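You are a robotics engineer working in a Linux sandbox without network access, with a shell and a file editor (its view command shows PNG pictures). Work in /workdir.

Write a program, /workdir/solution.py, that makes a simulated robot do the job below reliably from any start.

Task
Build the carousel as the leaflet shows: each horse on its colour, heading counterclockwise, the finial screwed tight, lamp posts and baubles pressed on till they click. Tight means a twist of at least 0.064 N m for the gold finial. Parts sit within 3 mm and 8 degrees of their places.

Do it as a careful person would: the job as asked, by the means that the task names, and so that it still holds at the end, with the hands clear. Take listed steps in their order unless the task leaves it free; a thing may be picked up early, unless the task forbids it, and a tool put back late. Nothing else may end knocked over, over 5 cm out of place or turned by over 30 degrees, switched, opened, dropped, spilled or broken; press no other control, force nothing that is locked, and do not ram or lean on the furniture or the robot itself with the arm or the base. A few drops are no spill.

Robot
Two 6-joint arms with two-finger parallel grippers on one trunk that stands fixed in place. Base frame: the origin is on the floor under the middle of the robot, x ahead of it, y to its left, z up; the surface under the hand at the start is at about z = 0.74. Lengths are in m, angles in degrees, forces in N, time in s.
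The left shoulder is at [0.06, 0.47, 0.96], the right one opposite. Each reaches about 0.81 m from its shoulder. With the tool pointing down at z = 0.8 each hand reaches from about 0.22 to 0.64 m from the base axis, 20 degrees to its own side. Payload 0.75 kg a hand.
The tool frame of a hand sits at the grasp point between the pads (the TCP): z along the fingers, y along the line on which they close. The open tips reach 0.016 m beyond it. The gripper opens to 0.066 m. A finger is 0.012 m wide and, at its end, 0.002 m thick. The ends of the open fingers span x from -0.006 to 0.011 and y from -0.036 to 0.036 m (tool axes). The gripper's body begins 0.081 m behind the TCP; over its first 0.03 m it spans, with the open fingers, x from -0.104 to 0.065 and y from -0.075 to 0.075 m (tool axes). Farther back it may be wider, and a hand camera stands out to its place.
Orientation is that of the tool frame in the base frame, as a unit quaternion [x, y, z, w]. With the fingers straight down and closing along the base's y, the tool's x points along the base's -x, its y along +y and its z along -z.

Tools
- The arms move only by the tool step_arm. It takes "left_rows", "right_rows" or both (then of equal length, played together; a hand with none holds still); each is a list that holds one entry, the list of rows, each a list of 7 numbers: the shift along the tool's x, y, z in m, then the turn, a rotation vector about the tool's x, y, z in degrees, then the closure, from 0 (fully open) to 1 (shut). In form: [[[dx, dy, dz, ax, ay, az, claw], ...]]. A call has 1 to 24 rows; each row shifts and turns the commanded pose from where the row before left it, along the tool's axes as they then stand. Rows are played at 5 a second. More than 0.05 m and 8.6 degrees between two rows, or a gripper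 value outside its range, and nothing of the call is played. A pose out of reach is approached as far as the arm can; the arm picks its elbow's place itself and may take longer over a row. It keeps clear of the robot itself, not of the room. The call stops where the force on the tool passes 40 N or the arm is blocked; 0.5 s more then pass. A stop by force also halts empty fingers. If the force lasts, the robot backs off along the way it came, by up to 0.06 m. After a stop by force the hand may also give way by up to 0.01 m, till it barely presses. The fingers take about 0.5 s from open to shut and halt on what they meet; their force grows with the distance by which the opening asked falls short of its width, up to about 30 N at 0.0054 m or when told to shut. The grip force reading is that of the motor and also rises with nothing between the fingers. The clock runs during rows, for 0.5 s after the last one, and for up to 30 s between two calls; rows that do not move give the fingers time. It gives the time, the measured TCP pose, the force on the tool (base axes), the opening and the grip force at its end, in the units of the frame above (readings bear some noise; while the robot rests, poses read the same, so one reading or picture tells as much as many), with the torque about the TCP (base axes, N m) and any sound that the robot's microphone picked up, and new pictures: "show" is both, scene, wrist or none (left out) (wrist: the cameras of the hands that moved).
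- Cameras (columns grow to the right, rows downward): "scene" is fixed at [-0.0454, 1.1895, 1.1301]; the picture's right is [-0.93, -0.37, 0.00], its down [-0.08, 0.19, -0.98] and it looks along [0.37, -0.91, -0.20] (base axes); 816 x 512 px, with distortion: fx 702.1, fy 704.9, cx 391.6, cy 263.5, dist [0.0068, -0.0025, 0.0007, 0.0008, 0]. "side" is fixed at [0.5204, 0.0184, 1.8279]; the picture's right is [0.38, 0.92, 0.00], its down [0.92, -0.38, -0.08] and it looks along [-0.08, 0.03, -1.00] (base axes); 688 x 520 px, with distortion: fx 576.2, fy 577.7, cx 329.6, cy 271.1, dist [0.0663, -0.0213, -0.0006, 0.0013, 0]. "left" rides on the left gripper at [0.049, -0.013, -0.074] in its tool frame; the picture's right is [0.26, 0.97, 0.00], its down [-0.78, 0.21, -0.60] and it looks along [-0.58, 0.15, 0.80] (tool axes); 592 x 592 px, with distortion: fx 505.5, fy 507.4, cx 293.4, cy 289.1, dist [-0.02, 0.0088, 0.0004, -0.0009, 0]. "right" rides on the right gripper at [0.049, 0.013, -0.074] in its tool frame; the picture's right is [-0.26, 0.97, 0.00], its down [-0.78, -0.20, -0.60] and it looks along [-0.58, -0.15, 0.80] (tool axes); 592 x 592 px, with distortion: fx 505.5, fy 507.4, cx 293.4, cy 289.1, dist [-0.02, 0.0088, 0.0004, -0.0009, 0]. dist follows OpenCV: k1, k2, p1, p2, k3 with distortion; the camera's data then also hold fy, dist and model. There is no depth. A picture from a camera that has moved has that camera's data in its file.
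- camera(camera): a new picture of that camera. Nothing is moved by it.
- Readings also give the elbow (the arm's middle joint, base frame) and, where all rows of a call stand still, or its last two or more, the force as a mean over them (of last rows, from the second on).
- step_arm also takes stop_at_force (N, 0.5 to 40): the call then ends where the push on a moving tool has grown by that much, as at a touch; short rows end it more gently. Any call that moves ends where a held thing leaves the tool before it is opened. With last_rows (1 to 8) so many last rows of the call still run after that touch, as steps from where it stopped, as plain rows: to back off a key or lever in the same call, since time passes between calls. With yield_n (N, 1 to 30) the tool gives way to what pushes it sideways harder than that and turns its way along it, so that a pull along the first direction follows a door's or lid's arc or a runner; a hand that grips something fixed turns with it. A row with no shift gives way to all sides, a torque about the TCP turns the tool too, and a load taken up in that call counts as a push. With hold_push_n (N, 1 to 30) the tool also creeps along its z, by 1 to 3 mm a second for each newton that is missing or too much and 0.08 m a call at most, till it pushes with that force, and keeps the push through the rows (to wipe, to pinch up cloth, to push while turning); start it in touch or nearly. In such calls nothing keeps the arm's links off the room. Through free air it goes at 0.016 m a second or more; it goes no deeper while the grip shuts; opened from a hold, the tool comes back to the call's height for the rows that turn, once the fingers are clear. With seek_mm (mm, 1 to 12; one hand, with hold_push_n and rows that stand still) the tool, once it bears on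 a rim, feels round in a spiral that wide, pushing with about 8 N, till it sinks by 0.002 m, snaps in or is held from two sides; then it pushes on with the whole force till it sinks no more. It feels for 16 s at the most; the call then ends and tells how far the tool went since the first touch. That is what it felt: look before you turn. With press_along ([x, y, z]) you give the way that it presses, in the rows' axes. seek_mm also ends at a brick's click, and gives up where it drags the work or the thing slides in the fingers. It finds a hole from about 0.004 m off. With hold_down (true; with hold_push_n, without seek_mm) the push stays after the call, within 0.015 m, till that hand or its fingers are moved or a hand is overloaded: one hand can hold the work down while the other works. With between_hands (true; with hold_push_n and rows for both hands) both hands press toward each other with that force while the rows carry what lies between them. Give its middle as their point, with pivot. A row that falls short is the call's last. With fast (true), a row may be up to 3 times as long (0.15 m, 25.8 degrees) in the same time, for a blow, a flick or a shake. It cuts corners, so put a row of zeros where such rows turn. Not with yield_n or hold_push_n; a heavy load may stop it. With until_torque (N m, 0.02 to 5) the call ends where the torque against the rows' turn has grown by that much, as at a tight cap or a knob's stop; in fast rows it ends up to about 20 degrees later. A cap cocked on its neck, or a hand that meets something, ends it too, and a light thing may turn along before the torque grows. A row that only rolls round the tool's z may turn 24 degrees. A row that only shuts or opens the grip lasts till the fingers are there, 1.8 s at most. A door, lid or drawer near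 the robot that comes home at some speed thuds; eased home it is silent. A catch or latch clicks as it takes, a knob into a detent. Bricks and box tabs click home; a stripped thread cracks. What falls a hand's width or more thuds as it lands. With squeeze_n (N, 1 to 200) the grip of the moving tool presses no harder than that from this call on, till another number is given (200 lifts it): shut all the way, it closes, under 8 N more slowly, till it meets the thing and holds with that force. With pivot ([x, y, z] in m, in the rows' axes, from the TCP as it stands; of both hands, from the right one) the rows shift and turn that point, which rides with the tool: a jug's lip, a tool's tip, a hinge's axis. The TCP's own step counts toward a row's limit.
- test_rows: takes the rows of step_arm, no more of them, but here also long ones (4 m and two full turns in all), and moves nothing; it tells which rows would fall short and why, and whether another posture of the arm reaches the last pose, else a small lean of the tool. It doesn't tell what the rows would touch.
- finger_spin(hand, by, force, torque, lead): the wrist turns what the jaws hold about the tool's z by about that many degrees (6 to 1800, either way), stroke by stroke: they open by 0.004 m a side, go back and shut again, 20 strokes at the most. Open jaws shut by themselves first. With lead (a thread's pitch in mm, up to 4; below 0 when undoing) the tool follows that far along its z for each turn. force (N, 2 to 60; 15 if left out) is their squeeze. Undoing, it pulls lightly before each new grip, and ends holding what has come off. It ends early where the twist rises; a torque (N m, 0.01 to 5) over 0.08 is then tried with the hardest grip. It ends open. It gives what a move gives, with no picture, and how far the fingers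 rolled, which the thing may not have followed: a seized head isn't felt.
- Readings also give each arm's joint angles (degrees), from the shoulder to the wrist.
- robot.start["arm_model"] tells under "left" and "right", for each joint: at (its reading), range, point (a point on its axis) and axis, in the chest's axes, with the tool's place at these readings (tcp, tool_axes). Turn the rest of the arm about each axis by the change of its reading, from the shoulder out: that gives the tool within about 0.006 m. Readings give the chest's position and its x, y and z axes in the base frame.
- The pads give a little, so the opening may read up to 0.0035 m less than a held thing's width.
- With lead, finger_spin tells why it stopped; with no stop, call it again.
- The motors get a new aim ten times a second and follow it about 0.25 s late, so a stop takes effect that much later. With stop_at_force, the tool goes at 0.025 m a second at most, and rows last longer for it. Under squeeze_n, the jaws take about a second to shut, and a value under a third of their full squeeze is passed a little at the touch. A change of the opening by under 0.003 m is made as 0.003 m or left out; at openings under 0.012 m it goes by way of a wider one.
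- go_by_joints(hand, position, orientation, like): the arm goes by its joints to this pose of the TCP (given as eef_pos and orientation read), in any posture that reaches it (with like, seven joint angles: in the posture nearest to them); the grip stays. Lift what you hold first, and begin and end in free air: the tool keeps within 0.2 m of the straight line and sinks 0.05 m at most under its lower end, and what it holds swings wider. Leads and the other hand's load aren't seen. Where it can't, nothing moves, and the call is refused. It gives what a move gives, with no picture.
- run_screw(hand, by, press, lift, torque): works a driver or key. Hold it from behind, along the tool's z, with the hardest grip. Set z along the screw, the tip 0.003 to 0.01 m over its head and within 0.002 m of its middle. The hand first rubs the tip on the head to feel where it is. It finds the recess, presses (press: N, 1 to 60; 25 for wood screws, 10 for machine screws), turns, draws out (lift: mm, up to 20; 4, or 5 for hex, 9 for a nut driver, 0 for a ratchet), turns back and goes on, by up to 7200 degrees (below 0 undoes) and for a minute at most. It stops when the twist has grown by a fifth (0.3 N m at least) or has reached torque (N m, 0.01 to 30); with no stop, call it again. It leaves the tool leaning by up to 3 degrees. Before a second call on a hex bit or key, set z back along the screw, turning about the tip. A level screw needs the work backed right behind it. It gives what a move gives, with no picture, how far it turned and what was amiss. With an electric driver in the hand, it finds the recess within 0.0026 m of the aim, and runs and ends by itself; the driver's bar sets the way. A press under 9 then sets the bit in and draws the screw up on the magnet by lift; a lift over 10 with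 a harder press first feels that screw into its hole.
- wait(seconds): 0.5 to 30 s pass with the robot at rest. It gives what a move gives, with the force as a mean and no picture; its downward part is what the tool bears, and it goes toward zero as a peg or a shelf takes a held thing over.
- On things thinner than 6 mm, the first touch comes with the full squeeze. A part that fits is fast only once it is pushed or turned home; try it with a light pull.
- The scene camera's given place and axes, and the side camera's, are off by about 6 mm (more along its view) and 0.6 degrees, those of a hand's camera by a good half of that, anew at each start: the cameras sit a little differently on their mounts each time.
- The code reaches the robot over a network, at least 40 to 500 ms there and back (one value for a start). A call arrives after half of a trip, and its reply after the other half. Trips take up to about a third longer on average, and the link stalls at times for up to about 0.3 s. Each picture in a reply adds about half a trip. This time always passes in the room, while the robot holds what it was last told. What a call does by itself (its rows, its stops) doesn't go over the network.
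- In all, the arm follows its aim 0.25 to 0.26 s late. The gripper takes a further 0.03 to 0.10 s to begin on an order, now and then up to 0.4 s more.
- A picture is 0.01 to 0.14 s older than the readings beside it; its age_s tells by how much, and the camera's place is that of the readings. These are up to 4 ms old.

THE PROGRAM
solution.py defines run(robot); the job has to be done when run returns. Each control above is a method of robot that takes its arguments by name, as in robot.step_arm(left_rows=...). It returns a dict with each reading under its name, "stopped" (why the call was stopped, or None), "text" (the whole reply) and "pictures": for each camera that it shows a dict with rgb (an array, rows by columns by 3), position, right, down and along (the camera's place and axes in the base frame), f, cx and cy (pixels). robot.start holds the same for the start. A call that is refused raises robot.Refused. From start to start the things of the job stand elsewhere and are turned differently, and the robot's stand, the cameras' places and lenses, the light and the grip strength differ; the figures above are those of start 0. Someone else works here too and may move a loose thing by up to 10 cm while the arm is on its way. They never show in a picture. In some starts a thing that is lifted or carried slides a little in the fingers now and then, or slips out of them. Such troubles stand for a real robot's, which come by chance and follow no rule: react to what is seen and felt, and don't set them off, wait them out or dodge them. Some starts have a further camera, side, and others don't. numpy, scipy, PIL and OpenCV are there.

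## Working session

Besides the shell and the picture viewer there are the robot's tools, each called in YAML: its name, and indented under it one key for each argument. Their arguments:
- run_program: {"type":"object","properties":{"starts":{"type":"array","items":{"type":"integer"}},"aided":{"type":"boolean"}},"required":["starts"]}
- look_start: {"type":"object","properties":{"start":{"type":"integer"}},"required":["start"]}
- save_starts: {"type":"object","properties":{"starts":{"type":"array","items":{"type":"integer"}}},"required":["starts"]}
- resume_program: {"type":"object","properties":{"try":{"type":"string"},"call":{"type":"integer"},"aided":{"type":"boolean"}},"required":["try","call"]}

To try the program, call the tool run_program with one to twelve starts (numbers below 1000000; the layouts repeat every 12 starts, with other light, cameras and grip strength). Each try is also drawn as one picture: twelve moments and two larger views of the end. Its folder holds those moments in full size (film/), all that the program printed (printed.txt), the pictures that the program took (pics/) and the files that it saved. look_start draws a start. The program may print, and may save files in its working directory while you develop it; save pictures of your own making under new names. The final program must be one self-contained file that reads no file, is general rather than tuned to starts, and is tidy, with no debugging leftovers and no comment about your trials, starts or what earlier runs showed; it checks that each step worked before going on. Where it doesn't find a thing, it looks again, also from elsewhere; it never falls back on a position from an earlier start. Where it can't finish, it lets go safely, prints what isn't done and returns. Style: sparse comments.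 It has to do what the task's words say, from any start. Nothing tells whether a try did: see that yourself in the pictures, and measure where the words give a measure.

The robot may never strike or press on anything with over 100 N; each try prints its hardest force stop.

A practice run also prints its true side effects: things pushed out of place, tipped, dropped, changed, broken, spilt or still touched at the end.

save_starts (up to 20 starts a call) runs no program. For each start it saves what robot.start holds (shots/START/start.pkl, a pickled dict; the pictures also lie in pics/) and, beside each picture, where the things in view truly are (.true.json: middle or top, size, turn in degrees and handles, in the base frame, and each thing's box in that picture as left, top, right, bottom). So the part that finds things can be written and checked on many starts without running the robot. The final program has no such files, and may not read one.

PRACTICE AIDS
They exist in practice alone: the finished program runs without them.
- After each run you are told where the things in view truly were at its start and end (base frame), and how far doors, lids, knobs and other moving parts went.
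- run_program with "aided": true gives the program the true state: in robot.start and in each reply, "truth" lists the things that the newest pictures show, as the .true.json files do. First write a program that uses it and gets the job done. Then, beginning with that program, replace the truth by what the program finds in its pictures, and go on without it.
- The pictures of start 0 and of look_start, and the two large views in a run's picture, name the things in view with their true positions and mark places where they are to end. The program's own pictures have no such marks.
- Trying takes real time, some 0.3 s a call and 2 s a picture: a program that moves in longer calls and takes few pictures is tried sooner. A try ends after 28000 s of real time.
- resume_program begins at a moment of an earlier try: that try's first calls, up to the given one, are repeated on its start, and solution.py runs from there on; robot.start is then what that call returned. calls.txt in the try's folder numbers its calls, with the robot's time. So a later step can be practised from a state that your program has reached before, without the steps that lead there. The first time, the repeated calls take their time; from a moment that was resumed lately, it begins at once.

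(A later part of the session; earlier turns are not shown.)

```bash
cd /workdir && cat src/10_core.py src/20_shapes.py
```

```text
"""Builds the toy carousel with both arms.

All poses are 4x4 matrices in the deck frame: origin in the middle of the carousel's deck, z up,
x toward the wind-up key. A part's own frame has its origin under its foot and z along its axis.
"""
import itertools

import cv2
import numpy as np
from scipy.spatial import cKDTree
from scipy.spatial.transform import Rotation

DEG = np.pi / 180
MM = 1e-3
X, Y, Z = 0, 1, 2
norm = np.linalg.norm
inv = np.linalg.inv


class Trouble(Exception):
    """A step did not work out; the hands are safe and it may be tried again."""


# ---------------------------------------------------------------- geometry

def turn(axis, angle):
    angle = np.asarray(angle, float)
    m = np.tile(np.eye(4), angle.shape + (1, 1))
    i, j = (axis + 1) % 3, (axis + 2) % 3
    m[..., i, i] = m[..., j, j] = np.cos(angle)
    m[..., j, i] = np.sin(angle)
    m[..., i, j] = -np.sin(angle)
    return m


def shift(x=0.0, y=0.0, z=0.0):
    p = np.stack(np.broadcast_arrays(x, y, z), -1)
    m = np.tile(np.eye(4), p.shape[:-1] + (1, 1))
    m[..., :3, 3] = p
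    return m


def frame(rotation, position):
    m = shift(*position)
    m[:3, :3] = rotation
    return m


def twist(v):
    """The pose of a shift v[:3] and a rotation vector v[3:]."""
    return frame(Rotation.from_rotvec(v[3:]).as_matrix(), v[:3])


def untwist(m):
    return np.r_[m[:3, 3], Rotation.from_matrix(m[:3, :3]).as_rotvec()]


def nudged(m, v):
    """The pose m shifted by v[:3] and turned about its own origin by v[3:], both in outer axes."""
    return frame(Rotation.from_rotvec(v[3:]).as_matrix() @ m[:3, :3], m[:3, 3] + v[:3])


def gap(a, b):
    """The nudge that takes pose a to pose b."""
    rotation = Rotation.from_matrix(b[..., :3, :3] @ np.swapaxes(a[..., :3, :3], -1, -2))
    return np.concatenate([b[..., :3, 3] - a[..., :3, 3], rotation.as_rotvec()], -1)


def apply(m, points):
    return np.asarray(points) @ np.swapaxes(m[..., :3, :3], -1, -2) + m[..., None, :3, 3]


def unit(v):
    return v / (norm(v, axis=-1, keepdims=True) + 1e-12)


def wrap(angle, period=2 * np.pi):
    return (angle + period / 2) % period - period / 2


def between(a, b):
    """The shortest rotation vector that takes direction a to direction b."""
    axis = np.cross(a, b)
    return unit(axis) * np.arctan2(norm(axis), np.dot(a, b))


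def combos(*ranges):
    return np.array(list(itertools.product(*ranges)), float).T


# ---------------------------------------------------------------- shapes (given in mm)

WOOD, GREY, GOLD, WHITE, PURPLE, TEAL, PINK, BLACK, OTHER, HOLE = range(10)
TABLE_Z, TRAY_Z = -50 * MM, -38 * MM
TRAY_LOW, TRAY_HIGH = np.array([-105, -329]) * MM, np.array([125, 329]) * MM
DECK_RADIUS = 79 * MM
TRAY_SOCKETS, SOCKET_DEPTH = combos((5, -60), (-140, -225, -295)).T * MM, 7 * MM
TRAY_PEGS = [(80, y) for y in (-130, -180, -230, -280)] + [(102, y) for y in (139, 191, 243, 295)] + [(-15, 295)]
PATCHES = (PURPLE, WHITE, PINK, TEAL)


def placed(m, faces):
    return [(apply(m, corners), colour) for corners, colour in faces]


def lathe(profile, sides=24):
    """Faces of a turned body. Rows are (radius, height[, colours of the band that ends there])."""
    a = np.arange(sides + 1) * 2 * np.pi / sides
    rings = [np.c_[r * np.cos(a), r * np.sin(a), np.full(sides + 1, z)] for r, z, *_ in profile]
    faces, colours = [], None
    for row, low, high in zip(profile[1:], rings, rings[1:]):
        colours = row[2:] or colours
        for k in range(sides):
            faces.append((np.array([low[k], low[k + 1], high[k + 1], high[k]]), colours[k * len(colours) // sides]))
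    return faces


def decal(outline, z, colour):
    return [(np.c_[outline, np.full(len(outline), z)], colour)]


def hull(low, high, colour):
    """Faces of the body between two counterclockwise convex outlines."""
    low, high = np.array(low, float), np.array(high, float)
    walls = [np.array([low[k - 1], low[k], high[k], high[k - 1]]) for k in range(len(low))]
    return [(corners, colour) for corners in walls + [low[::-1], high]]


def prism(outline, z0, z1, colour):
    return hull(decal(outline, z0, colour)[0][0], decal(outline, z1, colour)[0][0], colour)


def oblong(x0, x1, y0, y1):
    return [(x0, y0), (x1, y0), (x1, y1), (x0, y1)]


def square(half):
    return oblong(-half, half, -half, half)


def disc(radius, sides=16):
    a = np.arange(sides) * 2 * np.pi / sides
    return radius * np.c_[np.cos(a), np.sin(a)]


def slab(outline, y0, y1, colour):
    """A side outline (x, z) drawn out along y."""
    return placed(turn(X, np.pi / 2), prism(outline, -y1, -y0, colour))


class Shape:
    """A triangle mesh with its edges and an even sprinkle of surface points."""

    def __init__(self, faces, spacing=3.0):
        fans = [((c[0], c[k], c[k + 1]), colour) for c, colour in faces for k in range(1, len(c) - 1)]
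        corners = np.array([f[0] for f in fans]) * MM
        across = np.cross(corners[:, 1] - corners[:, 0], corners[:, 2] - corners[:, 0])
        real = norm(across, axis=1) > 1e-10
        self.corners, self.normals = corners[real], unit(across[real])
        self.colours = np.array([f[1] for f in fans])[real]
        users = {}
        for index, triangle in enumerate(np.round(self.corners, 6)):
            for k in range(3):
                users.setdefault(tuple(sorted((tuple(triangle[k - 1]), tuple(triangle[k])))), []).append(index)
        self.edges = np.array(list(users))
        self.sides = np.array([(u[0], u[-1]) for u in users.values()])
        a, b = self.sides.T
        self.creased = (self.normals[a] * self.normals[b]).sum(1) < 0.6
        self.marked = (a == b) | (self.colours[a] != self.colours[b])
        area = norm(across[real], axis=1) / 2
        rng = np.random.default_rng(0)
        count = int(6 * area.sum() / (spacing * MM) ** 2) + 300
        owner = rng.choice(len(area), count, p=area / area.sum())
        points = (rng.dirichlet(np.ones(3), count)[:, :, None] * self.corners[owner]).sum(1)
        keep = np.unique(np.floor(points / (spacing * MM)), axis=0, return_index=True)[1]
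        keep = rng.permutation(keep)
        self.points, self.owner = points[keep], owner[keep]
        self.vertices = np.unique(np.round(self.corners.reshape(-1, 3), 6), axis=0)
        self.middle = (self.vertices.min(0) + self.vertices.max(0)) / 2
        self.radius = norm(self.vertices - self.middle, axis=1).max()


def post_shape():
    return Shape(lathe([(0, 0), (2.2, 0, HOLE), (6.8, 0, GOLD), (6.8, 8), (2.3, 12), (2.3, 27), (6.5, 29, WHITE),
                        (6.5, 40), (6.8, 40.05, GOLD), (6.8, 41.5), (1, 45.7), (0, 46)]), 2)


def bauble_shape():
    return Shape(lathe([(0, 0), (2.2, 0, HOLE), (7, 0, PURPLE), (7, 9), (7.8, 11.3), (8.15, 14), (7.1, 18),
                        (4.7, 20.9), (0, 22.6)]), 2)


def finial_shape():
    return Shape(lathe([(0, 0), (2.7, 0, HOLE), (11.9, 0, GOLD), (11.9, 12), (4, 16), (7.8, 20), (7.8, 24), (3.9, 29),
                        (0.7, 35), (0, 35)]), 2)


def column_shape(colour):
    faces = prism(square(8), 0, 9, colour) + lathe(
        [(0, 9), (16, 9, colour), (17, 10), (17, 11.45), (17.2, 11.5, GOLD), (17.2, 14.5), (17, 14.55, colour),
         (17, 44.5), (17.2, 44.55, GOLD), (17.2, 47.55), (17, 47.6, colour), (17, 49), (16, 50), (0, 50)], 32)
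    if colour == TEAL:
        return Shape(faces + decal(square(8.4), 50.05, HOLE))
    return Shape(faces + lathe([(2.9, 50), (2.9, 103, GOLD), (2, 104), (0, 104)], 12), 2.5)


def horse_shape(colour):
    faces = prism(oblong(-8, 8, -4.9, 4.9), 0, 10.3, GOLD)
    faces += lathe([(1.95, 10.3), (1.95, 44, GOLD)], 10) + lathe([(1.95, 58), (1.95, 88, GOLD), (0, 88)], 10)
    faces += slab([(-15.3, 43.3), (12.4, 43.2), (13.3, 50), (5, 57.4), (-12.5, 57.2), (-17, 54)], -6, 6, colour)
    faces += slab([(4, 56), (13.3, 50), (17.6, 63), (16.7, 70.6), (14, 72), (9.6, 65.6)], -6, 6, colour)
    faces += slab([(16.6, 63), (23, 59.5), (25.4, 62), (18.7, 70.3), (15, 70)], -6, 6, colour)
    faces += slab(oblong(-6.5, 3.6, 50, 58), -6.5, 6.5, GOLD)
    faces += slab([(3.6, 58), (7, 58), (12, 71), (9.9, 71), (5.4, 65)], -2, 2, GOLD)
    faces += slab([(-24.9, 44.7), (-17.7, 52.4), (-16, 55.7), (-21, 56.3), (-24.8, 51.8)], -2, 2, GOLD)
    for y0, y1 in ((-6, -2.2), (2.2, 6)):
        faces += slab([(-19.8, 31), (-13.2, 37.3), (-9.4, 45), (-14.5, 46), (-22.4, 31.6)], y0, y1, colour)
        faces += slab([(8.2, 44), (15.3, 37.8), (19.7, 37.6), (12.7, 47)], y0, y1, colour)
        faces += slab([(12.4, 30.8), (14.8, 30), (19.7, 37.6), (15.3, 37.8)], y0, y1, colour)
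    return Shape(faces, 2.5)


def canopy_shape():
    stripes = (PINK, WHITE) * 8
    faces = lathe([(0, 0), (72.5, 0, OTHER), (72.5, 6, *stripes), (75.1, 7.3, GOLD), (75, 8.9), (72.9, 9.4),
                   (15, 30, *stripes), (15, 46, WHITE), (3.35, 46), (0, 46, HOLE)], 48)
    for k in range(4):
        faces += placed(turn(Z, k * 90 * DEG) @ shift(54), lathe(
            [(7.9, 13), (7.9, 21.7, WHITE), (1.9, 21.7), (1.9, 26.5, GOLD), (0, 26.5)], 12))
    return Shape(faces, 3.5)


def deck_shape():
    faces = lathe([(79, -38), (77.5, -8, OTHER), (79, -8), (79, -5.8), (77.8, -5.8), (77.8, 0), (0, 0, WOOD)], 64)
    faces += decal(square(8.4), 0.05, HOLE) + prism(oblong(80, 100, -11, 11), -26, -12, OTHER)
    for k, colour in enumerate(PATCHES):
        faces += placed(turn(Z, k * 90 * DEG), decal([(60, -16), (60, 16), (48, 27), (36, 16), (36, -16)], 0.03, colour)
                        + decal(oblong(42.65, 53.35, -8.35, 8.35), 0.06, HOLE)
                        + placed(shift(47, 47), lathe([(1.9, 0), (1.9, 5.3, GOLD), (0, 5.3)], 12)))
    return Shape(faces, 4)


def tray_shape():
    (x0, y0), (x1, y1) = TRAY_LOW / MM, TRAY_HIGH / MM
    faces = decal(oblong(x0, x1, y0, y1), -38, GREY) + prism(oblong(x0, x1, y0, y1), -50, -38, OTHER)[:4]
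    for x in (5, -60):
        faces += decal(oblong(x - 8.4, x + 8.4, -303.4, -286.6), -37.95, HOLE)
        for y in (-140, -225):
            faces += decal(oblong(x - 5.35, x + 5.35, y - 8.35, y + 8.35), -37.95, HOLE)
    for x, y in TRAY_PEGS:
        faces += placed(shift(x, y, -38), lathe([(1.8, 0), (1.8, 4, OTHER), (0, 4)], 8))
    return Shape(faces, 30)


def finger_shape(side):
    """A finger in tool axes, shut; side is +1 or -1 for the one on that side of y."""
    sections = [(16, -3.5, 8.5, 0, 2), (-20, -13, 15, 4, 17), (-50, -25, 27, 7.5, 26), (-72, -20, 20, 8, 27)]
    rings = [np.c_[oblong(x0, x1, *sorted((side * y0, side * y1))), np.full(4, z)] for z, x0, x1, y0, y1 in sections]
    return Shape([face for high, low in zip(rings, rings[1:]) for face in hull(low, high, BLACK)], 4)


DECK, TRAY, FINGER, FINGER_MATE = deck_shape(), tray_shape(), finger_shape(1), finger_shape(-1)
```

```bash
cd /workdir && cat src/30_vision.py src/40_arm.py
```

```text
# ---------------------------------------------------------------- pictures

# Colour and its share, then middle and spread of log(r/g), log(b/g) and log brightness, with the tray as neutral grey.
SHADES = np.array([
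    (WOOD, 0.75, 0.15, -0.28, 0.58, 0.03, 0.035, 0.12),
    (WOOD, 0.25, 0.17, -0.31, 0.25, 0.03, 0.04, 0.3),
    (GREY, 0.8, 0, 0, 0.03, 0.025, 0.025, 0.15),
    (GREY, 0.2, 0.02, -0.02, -0.3, 0.03, 0.035, 0.2),
    (GOLD, 0.12, 0.12, -0.55, 0.6, 0.08, 0.15, 0.15),
    (GOLD, 0.55, 0.29, -0.8, 0.2, 0.05, 0.12, 0.3),
    (GOLD, 0.33, 0.4, -1, 0.05, 0.07, 0.18, 0.3),
    (WHITE, 0.35, 0.04, -0.16, 0.62, 0.03, 0.04, 0.15),
    (WHITE, 0.4, 0.01, -0.05, 0.65, 0.03, 0.04, 0.13),
    (WHITE, 0.25, 0.08, -0.16, 0.2, 0.05, 0.06, 0.25),
    (PURPLE, 1, 0.31, 0.55, 0.2, 0.06, 0.1, 0.35),
    (TEAL, 1, -0.7, -0.1, 0.1, 0.25, 0.05, 0.35),
    (PINK, 1, 0.62, 0.2, 0.45, 0.1, 0.08, 0.3),
    (BLACK, 1, 0.08, -0.11, -0.95, 0.06, 0.06, 0.3),
])
WOOD_TINT = np.array([0.56, 0.4, 0.12])
HUE_BINS, LIGHT_BINS = 0.25 * np.sinh(np.linspace(-2.7, 2, 70)), np.linspace(-1.8, 1, 26)


def colour_odds():
    """The odds of each colour for every bin of the three features."""
    features = combos(HUE_BINS, HUE_BINS, LIGHT_BINS).T
    odds = np.zeros((HOLE + 1, len(features)), np.float32)
    for colour, share, *row in SHADES:
        off = (((features - row[:3]) / row[3:]) ** 2).sum(1)
        odds[int(colour)] += share * (1 + off / 8) ** -5.5 / np.prod(row[3:])
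    odds[OTHER] += 0.5
    return odds / odds.sum(0)


ODDS = colour_odds()


def cast(origin, rays, scene):
    """For each ray: distance, colour and index of the first of the scene's (shape, pose) pairs that it meets."""
    far = np.full(len(rays), np.inf)
    colour, which = np.full(len(rays), -1), np.full(len(rays), -1)
    for index, (shape, pose) in enumerate(scene):
        eye, own = (origin - pose[:3, 3]) @ pose[:3, :3], rays @ pose[:3, :3]
        near = np.flatnonzero(norm(np.cross(own, shape.middle - eye), axis=1) < shape.radius)
        corners = shape.corners - eye
        front = (corners[:, 0] * shape.normals).sum(1) < -1e-9
        if not len(near) or not front.any():
            continue
        a, b, c = corners[front].transpose(1, 0, 2)
        volume = (a * np.cross(b, c)).sum(1, keepdims=True)
        u, v, w = (np.float32(own[near]) @ np.float32(np.cross(p, q) / volume).T for p, q in ((b, c), (c, a), (a, b)))
        closeness = np.where(np.minimum(np.minimum(u, v), w) >= -1e-4, u + v + w, 0)
        first = closeness.argmax(1)
        distance = 1 / (closeness[np.arange(len(near)), first] + 1e-9)
        nearer = distance < np.minimum(far[near], 10)
        hit = near[nearer]
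        far[hit], colour[hit], which[hit] = distance[nearer], shape.colours[front][first[nearer]], index
    return far, colour, which


def ground(points):
    """Height of the table, the tray or the deck under these points."""
    x, y = points[..., 0], points[..., 1]
    on_tray = (x > TRAY_LOW[0]) & (x < TRAY_HIGH[0]) & (y > TRAY_LOW[1]) & (y < TRAY_HIGH[1])
    return np.where(x * x + y * y < DECK_RADIUS ** 2, 0, np.where(on_tray, TRAY_Z, TABLE_Z))


class View:
    """One picture, freed of distortion, with the pose of its camera."""

    def __init__(self, picture):
        self.focal = np.array([picture["f"], picture.get("fy", picture["f"])])
        self.centre = np.array([picture["cx"], picture["cy"]])
        lens = np.array([[self.focal[0], 0, self.centre[0]], [0, self.focal[1], self.centre[1]], [0, 0, 1]])
        self.rgb = cv2.undistort(picture["rgb"], lens, np.array(picture.get("dist", np.zeros(5)), float))
        self.size = np.array(self.rgb.shape[1::-1])
        u, _, vt = np.linalg.svd(np.c_[picture["right"], picture["down"], picture["along"]])
        self.read = frame(u @ vt, picture["position"])
        self.pose = self.read
        self.shades = self.covered = None
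        self.screens = []

    def project(self, points):
        local = (points - self.pose[:3, 3]) @ self.pose[:3, :3]
        return local[..., :2] / np.maximum(local[..., 2:], 1e-3) * self.focal + self.centre

    def rays(self, pixels):
        flat = (np.asarray(pixels, float) - self.centre) / self.focal
        return unit(np.concatenate([flat, np.ones(flat.shape[:-1] + (1,))], -1)) @ self.pose[:3, :3].T

    def on_level(self, pixels, z):
        rays = self.rays(pixels)
        return self.pose[:3, 3] + rays * (z - self.pose[2, 3]) / np.minimum(rays[..., 2:], -1e-3)

    def holds(self, pixels, margin=2):
        return ((pixels > margin) & (pixels < self.size - 1 - margin)).all(-1)

    def white_point(self):
        """Log colour of the tray in this picture's light, judged from the tray and table in view."""
        pixels = combos(range(8, self.size[0], 10), range(8, self.size[1], 10)).T.astype(int)
        shade = np.log(self.rgb[pixels[:, 1], pixels[:, 0]] + 6.0)
        points = self.on_level(pixels, TRAY_Z)
        bare = (np.abs(points[:, :2] - (-0.05, 0)) < (0.24, 0.55)).all(1) & (shade.max(1) > 4.2)
        warmth = shade[:, 0] - shade[:, 2]
        tray = bare & (ground(points) == TRAY_Z) & (warmth < 0.25) & (norm(points[:, :2], axis=1) > 0.1)
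        table = bare & (ground(points) == TABLE_Z) & (warmth > 0.25) & (shade[:, 0] < np.log(256))
        votes = np.r_[shade[tray], shade[table] - WOOD_TINT]
        return np.median(votes, 0) if len(votes) > 150 else None

    def features(self, white):
        shade = np.log(cv2.GaussianBlur(np.float32(self.rgb), (0, 0), 0.8) + 6) - np.float32(white)
        return np.dstack([shade[..., 0] - shade[..., 1], shade[..., 2] - shade[..., 1], shade.max(2)])

    def classify(self, white):
        bins = [np.searchsorted((edges[1:] + edges[:-1]) / 2, feature)
                for edges, feature in zip((HUE_BINS, HUE_BINS, LIGHT_BINS), np.moveaxis(self.features(white), 2, 0))]
        self.shades = np.int32((bins[0] * len(HUE_BINS) + bins[1]) * len(LIGHT_BINS) + bins[2])

    def index(self, pixels):
        index = np.clip(pixels + 0.5, 0, self.size - 1).astype(int)
        return index[..., 1], index[..., 0]

    def share(self, pixels, colours):
        """How surely each pixel has the given colour."""
        return ODDS[colours, self.shades[self.index(pixels)]]

    def cover(self, things):
        """Marks where these (shape, pose) pairs and the fingers stand in the picture."""
        self.covered = np.zeros(self.rgb.shape[:2], np.uint8)
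        for shape, pose in [*things, *self.screens]:
            corners = apply(pose, shape.corners)
            facing = ((self.pose[:3, 3] - corners[:, 0]) * (shape.normals @ pose[:3, :3].T)).sum(1) > 0
            ahead = ((corners - self.pose[:3, 3]) @ self.pose[:3, 2]).max(1) > 0.01
            if self.holds(self.project(corners), -200).any():
                for triangle in np.int32(np.clip(self.project(corners[facing & ahead]), -3e4, 3e4)):
                    cv2.fillConvexPoly(self.covered, triangle, 1)
        self.covered = cv2.dilate(self.covered, np.ones((3, 3), np.uint8))

    def shows(self, pixels):
        return self.holds(pixels) & (self.covered[self.index(pixels)] == 0)

    def outline(self, shape, pose, others=(), pitch=5):
        """Points on the visible edges of a shape: place, picture normal and the colours behind and ahead."""
        eye = self.pose[:3, 3]
        facing = (((eye - pose[:3, 3]) @ pose[:3, :3] - shape.corners[:, 0]) * shape.normals).sum(1) > 0
        a, b = facing[shape.sides.T]
        ends = apply(pose, shape.edges[(a != b) | (a & shape.marked)].reshape(-1, 3)).reshape(-1, 2, 3)
        ends = ends[((ends - eye) @ self.pose[:3, 2] > 0.01).any(1)]
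        reach = np.maximum(norm(ends.mean(1) - eye, axis=1), 0.03)
        across = norm(np.cross(ends[:, 1] - ends[:, 0], unit(ends.mean(1) - eye)), axis=1)
        marks = np.r_[0, np.cumsum(across / reach * self.focal[0])]
        along = np.arange(pitch / 2, marks[-1], max(pitch, marks[-1] / 700))
        edge = np.searchsorted(marks, along) - 1
        step = ends[edge, 1] - ends[edge, 0]
        points = ends[edge, 0] + step * ((along - marks[edge]) / np.diff(marks)[edge])[:, None]
        pixels = self.project(points)
        tangents = unit(self.project(points + unit(step) * 1e-4) - pixels)
        normals = tangents[:, ::-1] * (1, -1)
        inside = self.holds(pixels, 5)
        points, pixels, normals = points[inside], pixels[inside], normals[inside]
        scene = [(shape, pose), *others, *self.screens]
        rays = self.rays(np.r_[pixels - 1.2 * normals, pixels + 1.2 * normals])
        far, colour, which = (v.reshape(2, -1) for v in cast(eye, rays, scene))
        depth = norm(points - eye, axis=1)
        own = (which == 0) & (np.abs(far - depth) < 0.004 + 0.012 * depth)
        clear = (far > depth - 0.002) | own
        keep = own.any(0) & clear.all(0) & (colour[0] != colour[1])
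        colour = np.where((which == 0) | (colour == colour[::-1]), colour, -1)
        keep &= ((colour >= 0) & (colour != OTHER)).any(0)
        return points[keep], normals[keep], colour[:, keep]

    def match(self, points, normals, colours, reach):
        """Looks along each normal for the edge; gives its pixel and a weight from 0 to 1."""
        steps = np.arange(-reach - 4, reach + 4.1)
        pixels = self.project(points)
        line = pixels[:, None] + normals[:, None] * steps[:, None]
        aside = normals[:, None, ::-1] * (1, -1)
        profile = np.log(6 + sum(cv2.remap(self.rgb, np.float32(line + k * aside), None, cv2.INTER_LINEAR)
                                 / 3 for k in (-1.2, 0, 1.2)))
        linear = np.exp(profile)
        slope = linear[:, 2:] - linear[:, :-2]
        slope = norm(slope, axis=2) + norm(slope - slope.mean(2, keepdims=True), axis=2)
        strength = slope[:, 3:-3]

        def sides(values):
            n = len(steps) - 8
            return ((values[:, 1:1 + n] + values[:, 2:2 + n]) / 2, (values[:, 6:6 + n] + values[:, 7:7 + n]) / 2)

        fit = np.zeros_like(strength)
        light = sides(profile.mean(2))
        for side, colour in enumerate(colours):
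            found = sides(self.share(line, np.maximum(colour, 0)[:, None]))
            contrast = np.where((colour == HOLE)[:, None], np.clip(3 * (light[1 - side] - light[side]), 0, 1),
                                found[side] * (1 - found[1 - side]))
            fit = np.maximum(fit, contrast * ((colour >= 0) & (colour != OTHER))[:, None])
        dark = np.maximum(*sides(self.share(line, BLACK))) * ~np.isin(colours, (BLACK, HOLE, OTHER)).any(0)[:, None]
        peak = (strength >= slope[:, 2:-4]) & (strength > slope[:, 4:-2]) & self.holds(line[:, 4:-4])
        merit = peak * (0.08 + 0.92 * fit) * (1 - 0.9 * dark) * np.minimum(strength / 25, 1)
        best = (merit * np.sqrt(strength) * np.exp(-0.7 * (steps[4:-4] / reach) ** 2)).argmax(1)
        rows = np.arange(len(points))
        before, top, after = (slope[rows, best + 3 + k] for k in (-1, 0, 1))
        offset = steps[best + 4] + np.clip(0.5 * (before - after) / (before - 2 * top + after - 1e-6), -1, 1)
        return pixels + normals * offset[:, None], merit[rows, best]

    def slopes(self, points, normals, about):
        """How far each point moves along its picture normal per nudge of its body about a point."""
        local = (points - self.pose[:3, 3]) @ self.pose[:3, :3]
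        pull = normals * self.focal / local[:, 2:]
        pull = np.c_[pull, -(pull * local[:, :2]).sum(1) / local[:, 2]] @ self.pose[:3, :3].T
        return np.c_[pull, np.cross(points - about, pull)]

    def evidence(self, shape, pose, others, reach, about, pitch=5):
        """Normal equations for a nudge of the shape, and how many of its edge points were seen and met."""
        points, normals, colours = self.outline(shape, pose, others, pitch)
        if len(points) < 4:
            return np.zeros((0, 6)), np.zeros(0), np.zeros(0)
        found, weight = self.match(points, normals, colours, reach)
        return self.slopes(points, normals, about), ((found - self.project(points)) * normals).sum(1), weight


def solve(slopes, offsets, weights, stiffness, pull, reach):
    """Robust least squares for a nudge; the prior has this stiffness and wants the nudge `pull`."""
    nudge, noise = np.zeros(6), max(0.5, reach / 5)
    for scale in (4, 2.5, 1.5, 1):
        w = weights / (1 + ((offsets - slopes @ nudge) / (noise * scale)) ** 2) ** 2 / noise ** 2 / 4
        firmness = slopes.T @ (w[:, None] * slopes) + stiffness
        nudge = np.linalg.solve(firmness, slopes.T @ (w * offsets) + stiffness @ pull)
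    return nudge, firmness


def fit_shape(shape, pose, views, prior, others=(), reaches=(8, 5, 3, 2)):
    """Fits a pose to the edges in the views. prior(pose) gives a stiffness and the nudge that it wants.

    Returns the pose, the share of edge points that were met, their number, and the pose's stiffness."""
    for reach in reaches:
        about = apply(pose, shape.middle[None])[0]
        slopes, offsets, weights = (np.concatenate(v) for v in zip(*(
            view.evidence(shape, pose, others, reach, about) for view in views)))
        nudge, firmness = solve(slopes, offsets, weights, *prior(pose), reach)
        pose = shift(*about) @ twist(nudge) @ shift(*-about) @ pose
    met = np.minimum(2 * weights, 1) / (1 + ((offsets - slopes @ nudge) / 1.2) ** 4)
    return pose, met.sum() / (len(met) + 3), len(met), firmness


# ---------------------------------------------------------------- arms

UPPER_ARM, FOREARM, HAND = np.array([0.06, 0, 0.3]), 0.3, 0.1997
JOINT_LOW = np.array([-175, -104, 2, -175, -105, -175]) * DEG
JOINT_HIGH = np.array([175, 70, 178, 175, 126, 175]) * DEG
FULL_OPENING = 66 * MM
FRICTION = np.array([0.26, 0.85, 0.42, 0.15, 0.18, 0.3]) * DEG
COMPLIANCE = np.array([0.6, 0.47, 0.4, 0.8, 0.55, 2.8]) * DEG
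PARKED = np.array([0, -17, 110, 0, 85, 0]) * DEG
WORKPLACE = shift(0.52, 0, 0.79)
# Spread of the joint zeros, of the camera on its bracket and of the shoulder's place beside the deck.
ERROR_SPREAD = np.r_[[2.5 * DEG] * 6, [3.5 * MM] * 3, [0.4 * DEG] * 3, 0.05, 0.05, 0.012, 0.7 * DEG, 0.7 * DEG, 3 * DEG]
READING_SPREAD = np.r_[[0.15 * MM] * 3, [0.045 * DEG] * 3]


def links(q):
    """Frames of the upper arm, the forearm and the tool, seen from the shoulder."""
    q = np.moveaxis(q, -1, 0)
    upper = turn(Z, q[0]) @ turn(Y, q[1])
    fore = upper @ shift(*UPPER_ARM) @ turn(Y, q[2])
    return upper, fore, fore @ shift(z=FOREARM) @ turn(Z, q[3]) @ turn(Y, q[4]) @ turn(Z, q[5]) @ shift(z=HAND)


def angles(tool, near=None):
    """The joint angles of tool poses seen from the shoulder, with the wrist posture nearest to `near`."""
    wrist = tool[..., :3, 3] - HAND * tool[..., :3, 2]
    span, upper = norm(wrist, axis=-1), norm(UPPER_ARM)
    waist = np.arctan2(wrist[..., 1], wrist[..., 0])
    slope = np.arccos(wrist[..., 2] / span)
    lift = slope - np.arccos(np.clip((upper ** 2 + span ** 2 - FOREARM ** 2) / (2 * upper * span), -1, 1))
    droop = slope + np.arccos(np.clip((FOREARM ** 2 + span ** 2 - upper ** 2) / (2 * FOREARM * span), -1, 1))
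    lift = lift - np.arctan2(UPPER_ARM[0], UPPER_ARM[2])
    rest = turn(Y, -droop) @ turn(Z, -waist) @ tool
    q = np.stack([waist, lift, droop - lift, np.arctan2(rest[..., 1, 2], rest[..., 0, 2]),
                  np.arccos(np.clip(rest[..., 2, 2], -1, 1)), np.arctan2(rest[..., 2, 1], -rest[..., 2, 0])], -1)
    flipped = wrap(q * (1, 1, 1, 1, -1, 1) + (0, 0, 0, np.pi, 0, np.pi))
    if near is None:
        flip = np.abs(q[..., 3]) > 110 * DEG
    else:
        flip = np.abs(wrap(flipped - near)).sum(-1) < np.abs(wrap(q - near)).sum(-1)
    return np.where(flip[..., None], flipped, q)


def sag(q):
    """How far the soft joints hang beyond their command under the arm's own weight."""
    upper, fore, tool = links(q)
    hand = 0.1 * tool[..., :3, 2] - 0.03 * tool[..., :3, 0]
    outward = np.stack([np.cos(q[..., 0]), np.sin(q[..., 0]), 0 * q[..., 0]], -1)
    elbow, forearm, reach = ((v * outward).sum(-1) for v in (fore[..., :3, 3], FOREARM * fore[..., :3, 2], hand))
    moment = np.cross(hand, (0, 0, -1))
    pitch = (fore @ turn(Z, q[..., 3]))[..., :3, 1]
    return DEG * np.stack([0 * elbow, 3.8 * elbow + 1.5 * forearm + 0.5 * reach, 1.9 * forearm + 1.5 * reach,
                           4 * (moment * fore[..., :3, 2]).sum(-1), 2.5 * (moment * pitch).sum(-1),
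                           5 * (moment * tool[..., :3, 2]).sum(-1)], -1)


def jacobian(q, point):
    """Shift and turn of a point on the tool (in tool axes) per radian of each joint."""
    poses = links(q + 1e-6 * np.eye(7, 6, -1))[2] @ shift(*point)
    return np.array([gap(poses[0], pose) for pose in poses[1:]]).T / 1e-6


def strain(q):
    """A cost for awkward postures, infinite where the arm cannot work."""
    room = np.minimum(q - JOINT_LOW, JOINT_HIGH - q).min(-1) / DEG
    bend, pitch = q[..., 2] / DEG, np.abs(q[..., 4]) / DEG
    cost = sum(np.clip((soft - value) / (soft - hard), 0, None) ** 2 + np.where(value < hard, np.inf, 0)
               for value, hard, soft in ((room, 5, 14), (bend, 29, 48), (pitch, 13, 26)))
    return cost + np.where(np.abs(q[..., 0]) > 100 * DEG, np.inf, 0)


class Arm:
    """One arm: its calibration against the deck and its moves. Joint angles q are as read."""

    def __init__(self, robot, side):
        self.robot, self.side = robot, side
        sign = 1 if side == "right" else -1
        self.signs = np.array([sign, 1, 1, sign, 1, sign])
        self.shoulder = shift(*np.add(robot.start["chest position"], robot.start["arm_model"][side]["point"][1]))
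        self.note(robot.start)
        self.aim, self.bias, self.claw = self.q - sag(self.q), np.zeros(6), 0.0
        self.bracket = inv(self.shoulder @ links(self.q)[2]) @ View(robot.start["pictures"][side]).read
        self.stand = inv(WORKPLACE) @ self.shoulder
        self.errors, self.sightings = np.zeros(18), []
        self.whites = []
        self.part, self.hold = None, None

    def note(self, reply):
        def read(name):
            return np.array(reply[f"{self.side}_{name}"], float)

        tool = frame(Rotation.from_quat(read("orientation")).as_matrix(), read("eef_pos"))
        self.q = angles(inv(self.shoulder) @ tool, np.delete(read("joint angles"), 2) * DEG * self.signs)
        self.wrench, self.opening = np.r_[read("contact_force"), read("moment")], float(read("opening"))
        self.reply = reply

    @property
    def base(self):
        return self.stand @ twist(self.errors[12:])

    @property
    def mount(self):
        return self.bracket @ twist(self.errors[6:12])

    def tool(self, q=None):
        return self.base @ links((self.q if q is None else q) + self.errors[:6])[2]

    def joints(self, tool, near=None):
        return angles(inv(self.base) @ tool, near) - self.errors[:6]

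    def cameras(self, q, errors):
        return self.stand @ twist(errors[12:]) @ links(q + errors[:6])[2] @ self.bracket @ twist(errors[6:12])

    def calibrate(self, q, camera, firmness):
        """Takes in one more measured camera pose and fits the arm's errors to all of them."""
        spread = inv(firmness) + np.diag(READING_SPREAD ** 2)
        self.sightings.append((q, camera, np.linalg.cholesky(inv(spread)).T))
        qs, cameras, weights = (np.array(v) for v in zip(*self.sightings))

        def misses(errors):
            return (weights @ gap(cameras, self.cameras(qs, errors))[..., None])[..., 0]

        trust = np.ones(len(qs))
        for _ in range(5):
            now = misses(self.errors)
            slopes = np.stack([misses(self.errors + step) - now for step in 1e-5 * np.diag(ERROR_SPREAD)], -1) / 1e-5
            slopes, now = (slopes * trust[:, None, None]).reshape(-1, 18), (now * trust[:, None]).ravel()
            self.errors = self.errors - ERROR_SPREAD * np.linalg.solve(
                slopes.T @ slopes + np.eye(18), slopes.T @ now + self.errors / ERROR_SPREAD)
            trust = 1 / np.sqrt(1 + (misses(self.errors) ** 2).sum(1) / 40)
        return norm(misses(self.errors)[-1])

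    def swing(self, q):
        """Goes by the joints, straight to this posture."""
        aim = q - sag(q) + FRICTION * np.clip((q - self.q) / FRICTION, -1, 1)
        tool = self.shoulder @ links(aim)[2]
        try:
            self.note(self.robot.go_by_joints(hand=self.side, position=tool[:3, 3].tolist(),
                                              orientation=Rotation.from_matrix(tool[:3, :3]).as_quat().tolist(),
                                              like=np.insert(aim * self.signs / DEG, 2, 0).tolist()))
        except self.robot.Refused:
            return False
        self.aim, self.bias = aim, np.zeros(6)
        self.resume()
        return True

    def resume(self):
        """After a stop, works out from the motors' torques where the command now stands."""
        if self.reply["stopped"]:
            self.aim = self.q - sag(self.q) - COMPLIANCE * (self.wrench @ jacobian(self.q, np.zeros(3)))

    def play(self, aims, opening=None, **options):
        """Plays these commanded postures, one a row; False if the robot stopped on the way."""
        if opening is not None:
            self.claw = float(np.clip(1 - opening / FULL_OPENING, 0, 1))
        path = [self.aim]
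        for aim in aims:
            step = gap(*links(np.array([path[-1], aim]))[2])
            pieces = int(max(norm(step[:3]) / 0.04, norm(step[3:]) / (7 * DEG))) + 1
            path += list(np.linspace(path[-1], aim, pieces + 1)[1:])
        tools = links(np.array(path))[2]
        rows = [[*(untwist(inv(a) @ b) / (1, 1, 1, DEG, DEG, DEG)).tolist(), self.claw] for a, b in zip(tools, tools[1:])]
        for first in range(0, len(rows), 24):
            self.note(self.robot.step_arm(**{f"{self.side}_rows": [rows[first:first + 24]]}, **options))
            self.aim = path[min(first + 24, len(rows))]
            self.resume()
            if self.reply["stopped"]:
                return False
        return True

    def rest(self, rows=1, opening=None, **options):
        return self.play([self.aim] * rows, opening, **options)

    def course(self, tools, pace):
        """Commands that take the tool straight through these poses, allowing for sag and friction."""
        aims, start, q = [], self.tool(), self.q
        drag = np.clip((self.aim - self.bias - q + sag(q)) / FRICTION, -1, 1)
        for tool in tools:
            step = gap(start, tool)
            count = int(max(norm(step[:3]) / pace, norm(step[3:]) / (5 * DEG))) + 1
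            for share in np.arange(1, count + 1) / count:
                before, q = q, self.joints(nudged(start, step * share), q)
                drag = np.clip(drag + (q - before) / (0.06 * DEG), -1, 1)
                aims.append(q - sag(q) + FRICTION * drag + self.bias)
            start = tool
        return aims

    def glide(self, *tools, pace=0.02, **options):
        return self.play(self.course(tools, pace), **options)

    def settle(self, tool, heading, tolerance, point=(0, 0, 0), tries=6):
        """Comes to rest with a point of the tool true across the heading.

        Each try runs every joint the same way, so that its friction acts alike and can be allowed for."""
        q = self.joints(tool, self.q)
        run_up = q - self.joints(shift(*-4 * MM * heading) @ tool, q)
        way = np.where(run_up < 0, -1, 1)
        run_up = way * np.maximum(np.abs(run_up), 0.3 * DEG)
        for attempt in range(tries):
            aim = q - sag(q) + self.bias
            back, ahead = aim - run_up - way * FRICTION, aim + way * FRICTION
            if not self.play([back, back, ahead - run_up / 2, ahead]):
                return False
            miss = (apply(self.tool(), [point]) - apply(tool, [point]))[0]
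            if norm(np.cross(miss, heading)) < tolerance * (1 + attempt / 6) and abs(miss @ heading) < 3 * tolerance:
                return True
            self.bias = self.bias + (q - self.q) * max(0.5, 1 - attempt / 4)
        return False

    def give(self, force, point):
        """The change of command that makes a point of the tool push with this force."""
        return COMPLIANCE * (force @ self.base[:3, :3] @ jacobian(self.q + self.errors[:6], point)[:3])

    def locate(self, view):
        """Gives a view of this arm its camera's pose and the fingers that stand in it."""
        tool = self.tool(view.q)
        view.pose = tool @ self.mount
        view.screens = [(FINGER, tool @ shift(y=view.opening / 2)), (FINGER_MATE, tool @ shift(y=-view.opening / 2))]

    def look(self):
        self.rest(show="wrist")
        view = View(self.reply["pictures"][self.side])
        view.arm, view.q, view.opening = self, self.q, self.opening
        self.locate(view)
        white = view.white_point()
        if white is not None and self.part is None:
            self.whites.append(white)
        view.classify(np.median(self.whites or [(4.9, 4.85, 4.8)], 0))
        return view
```

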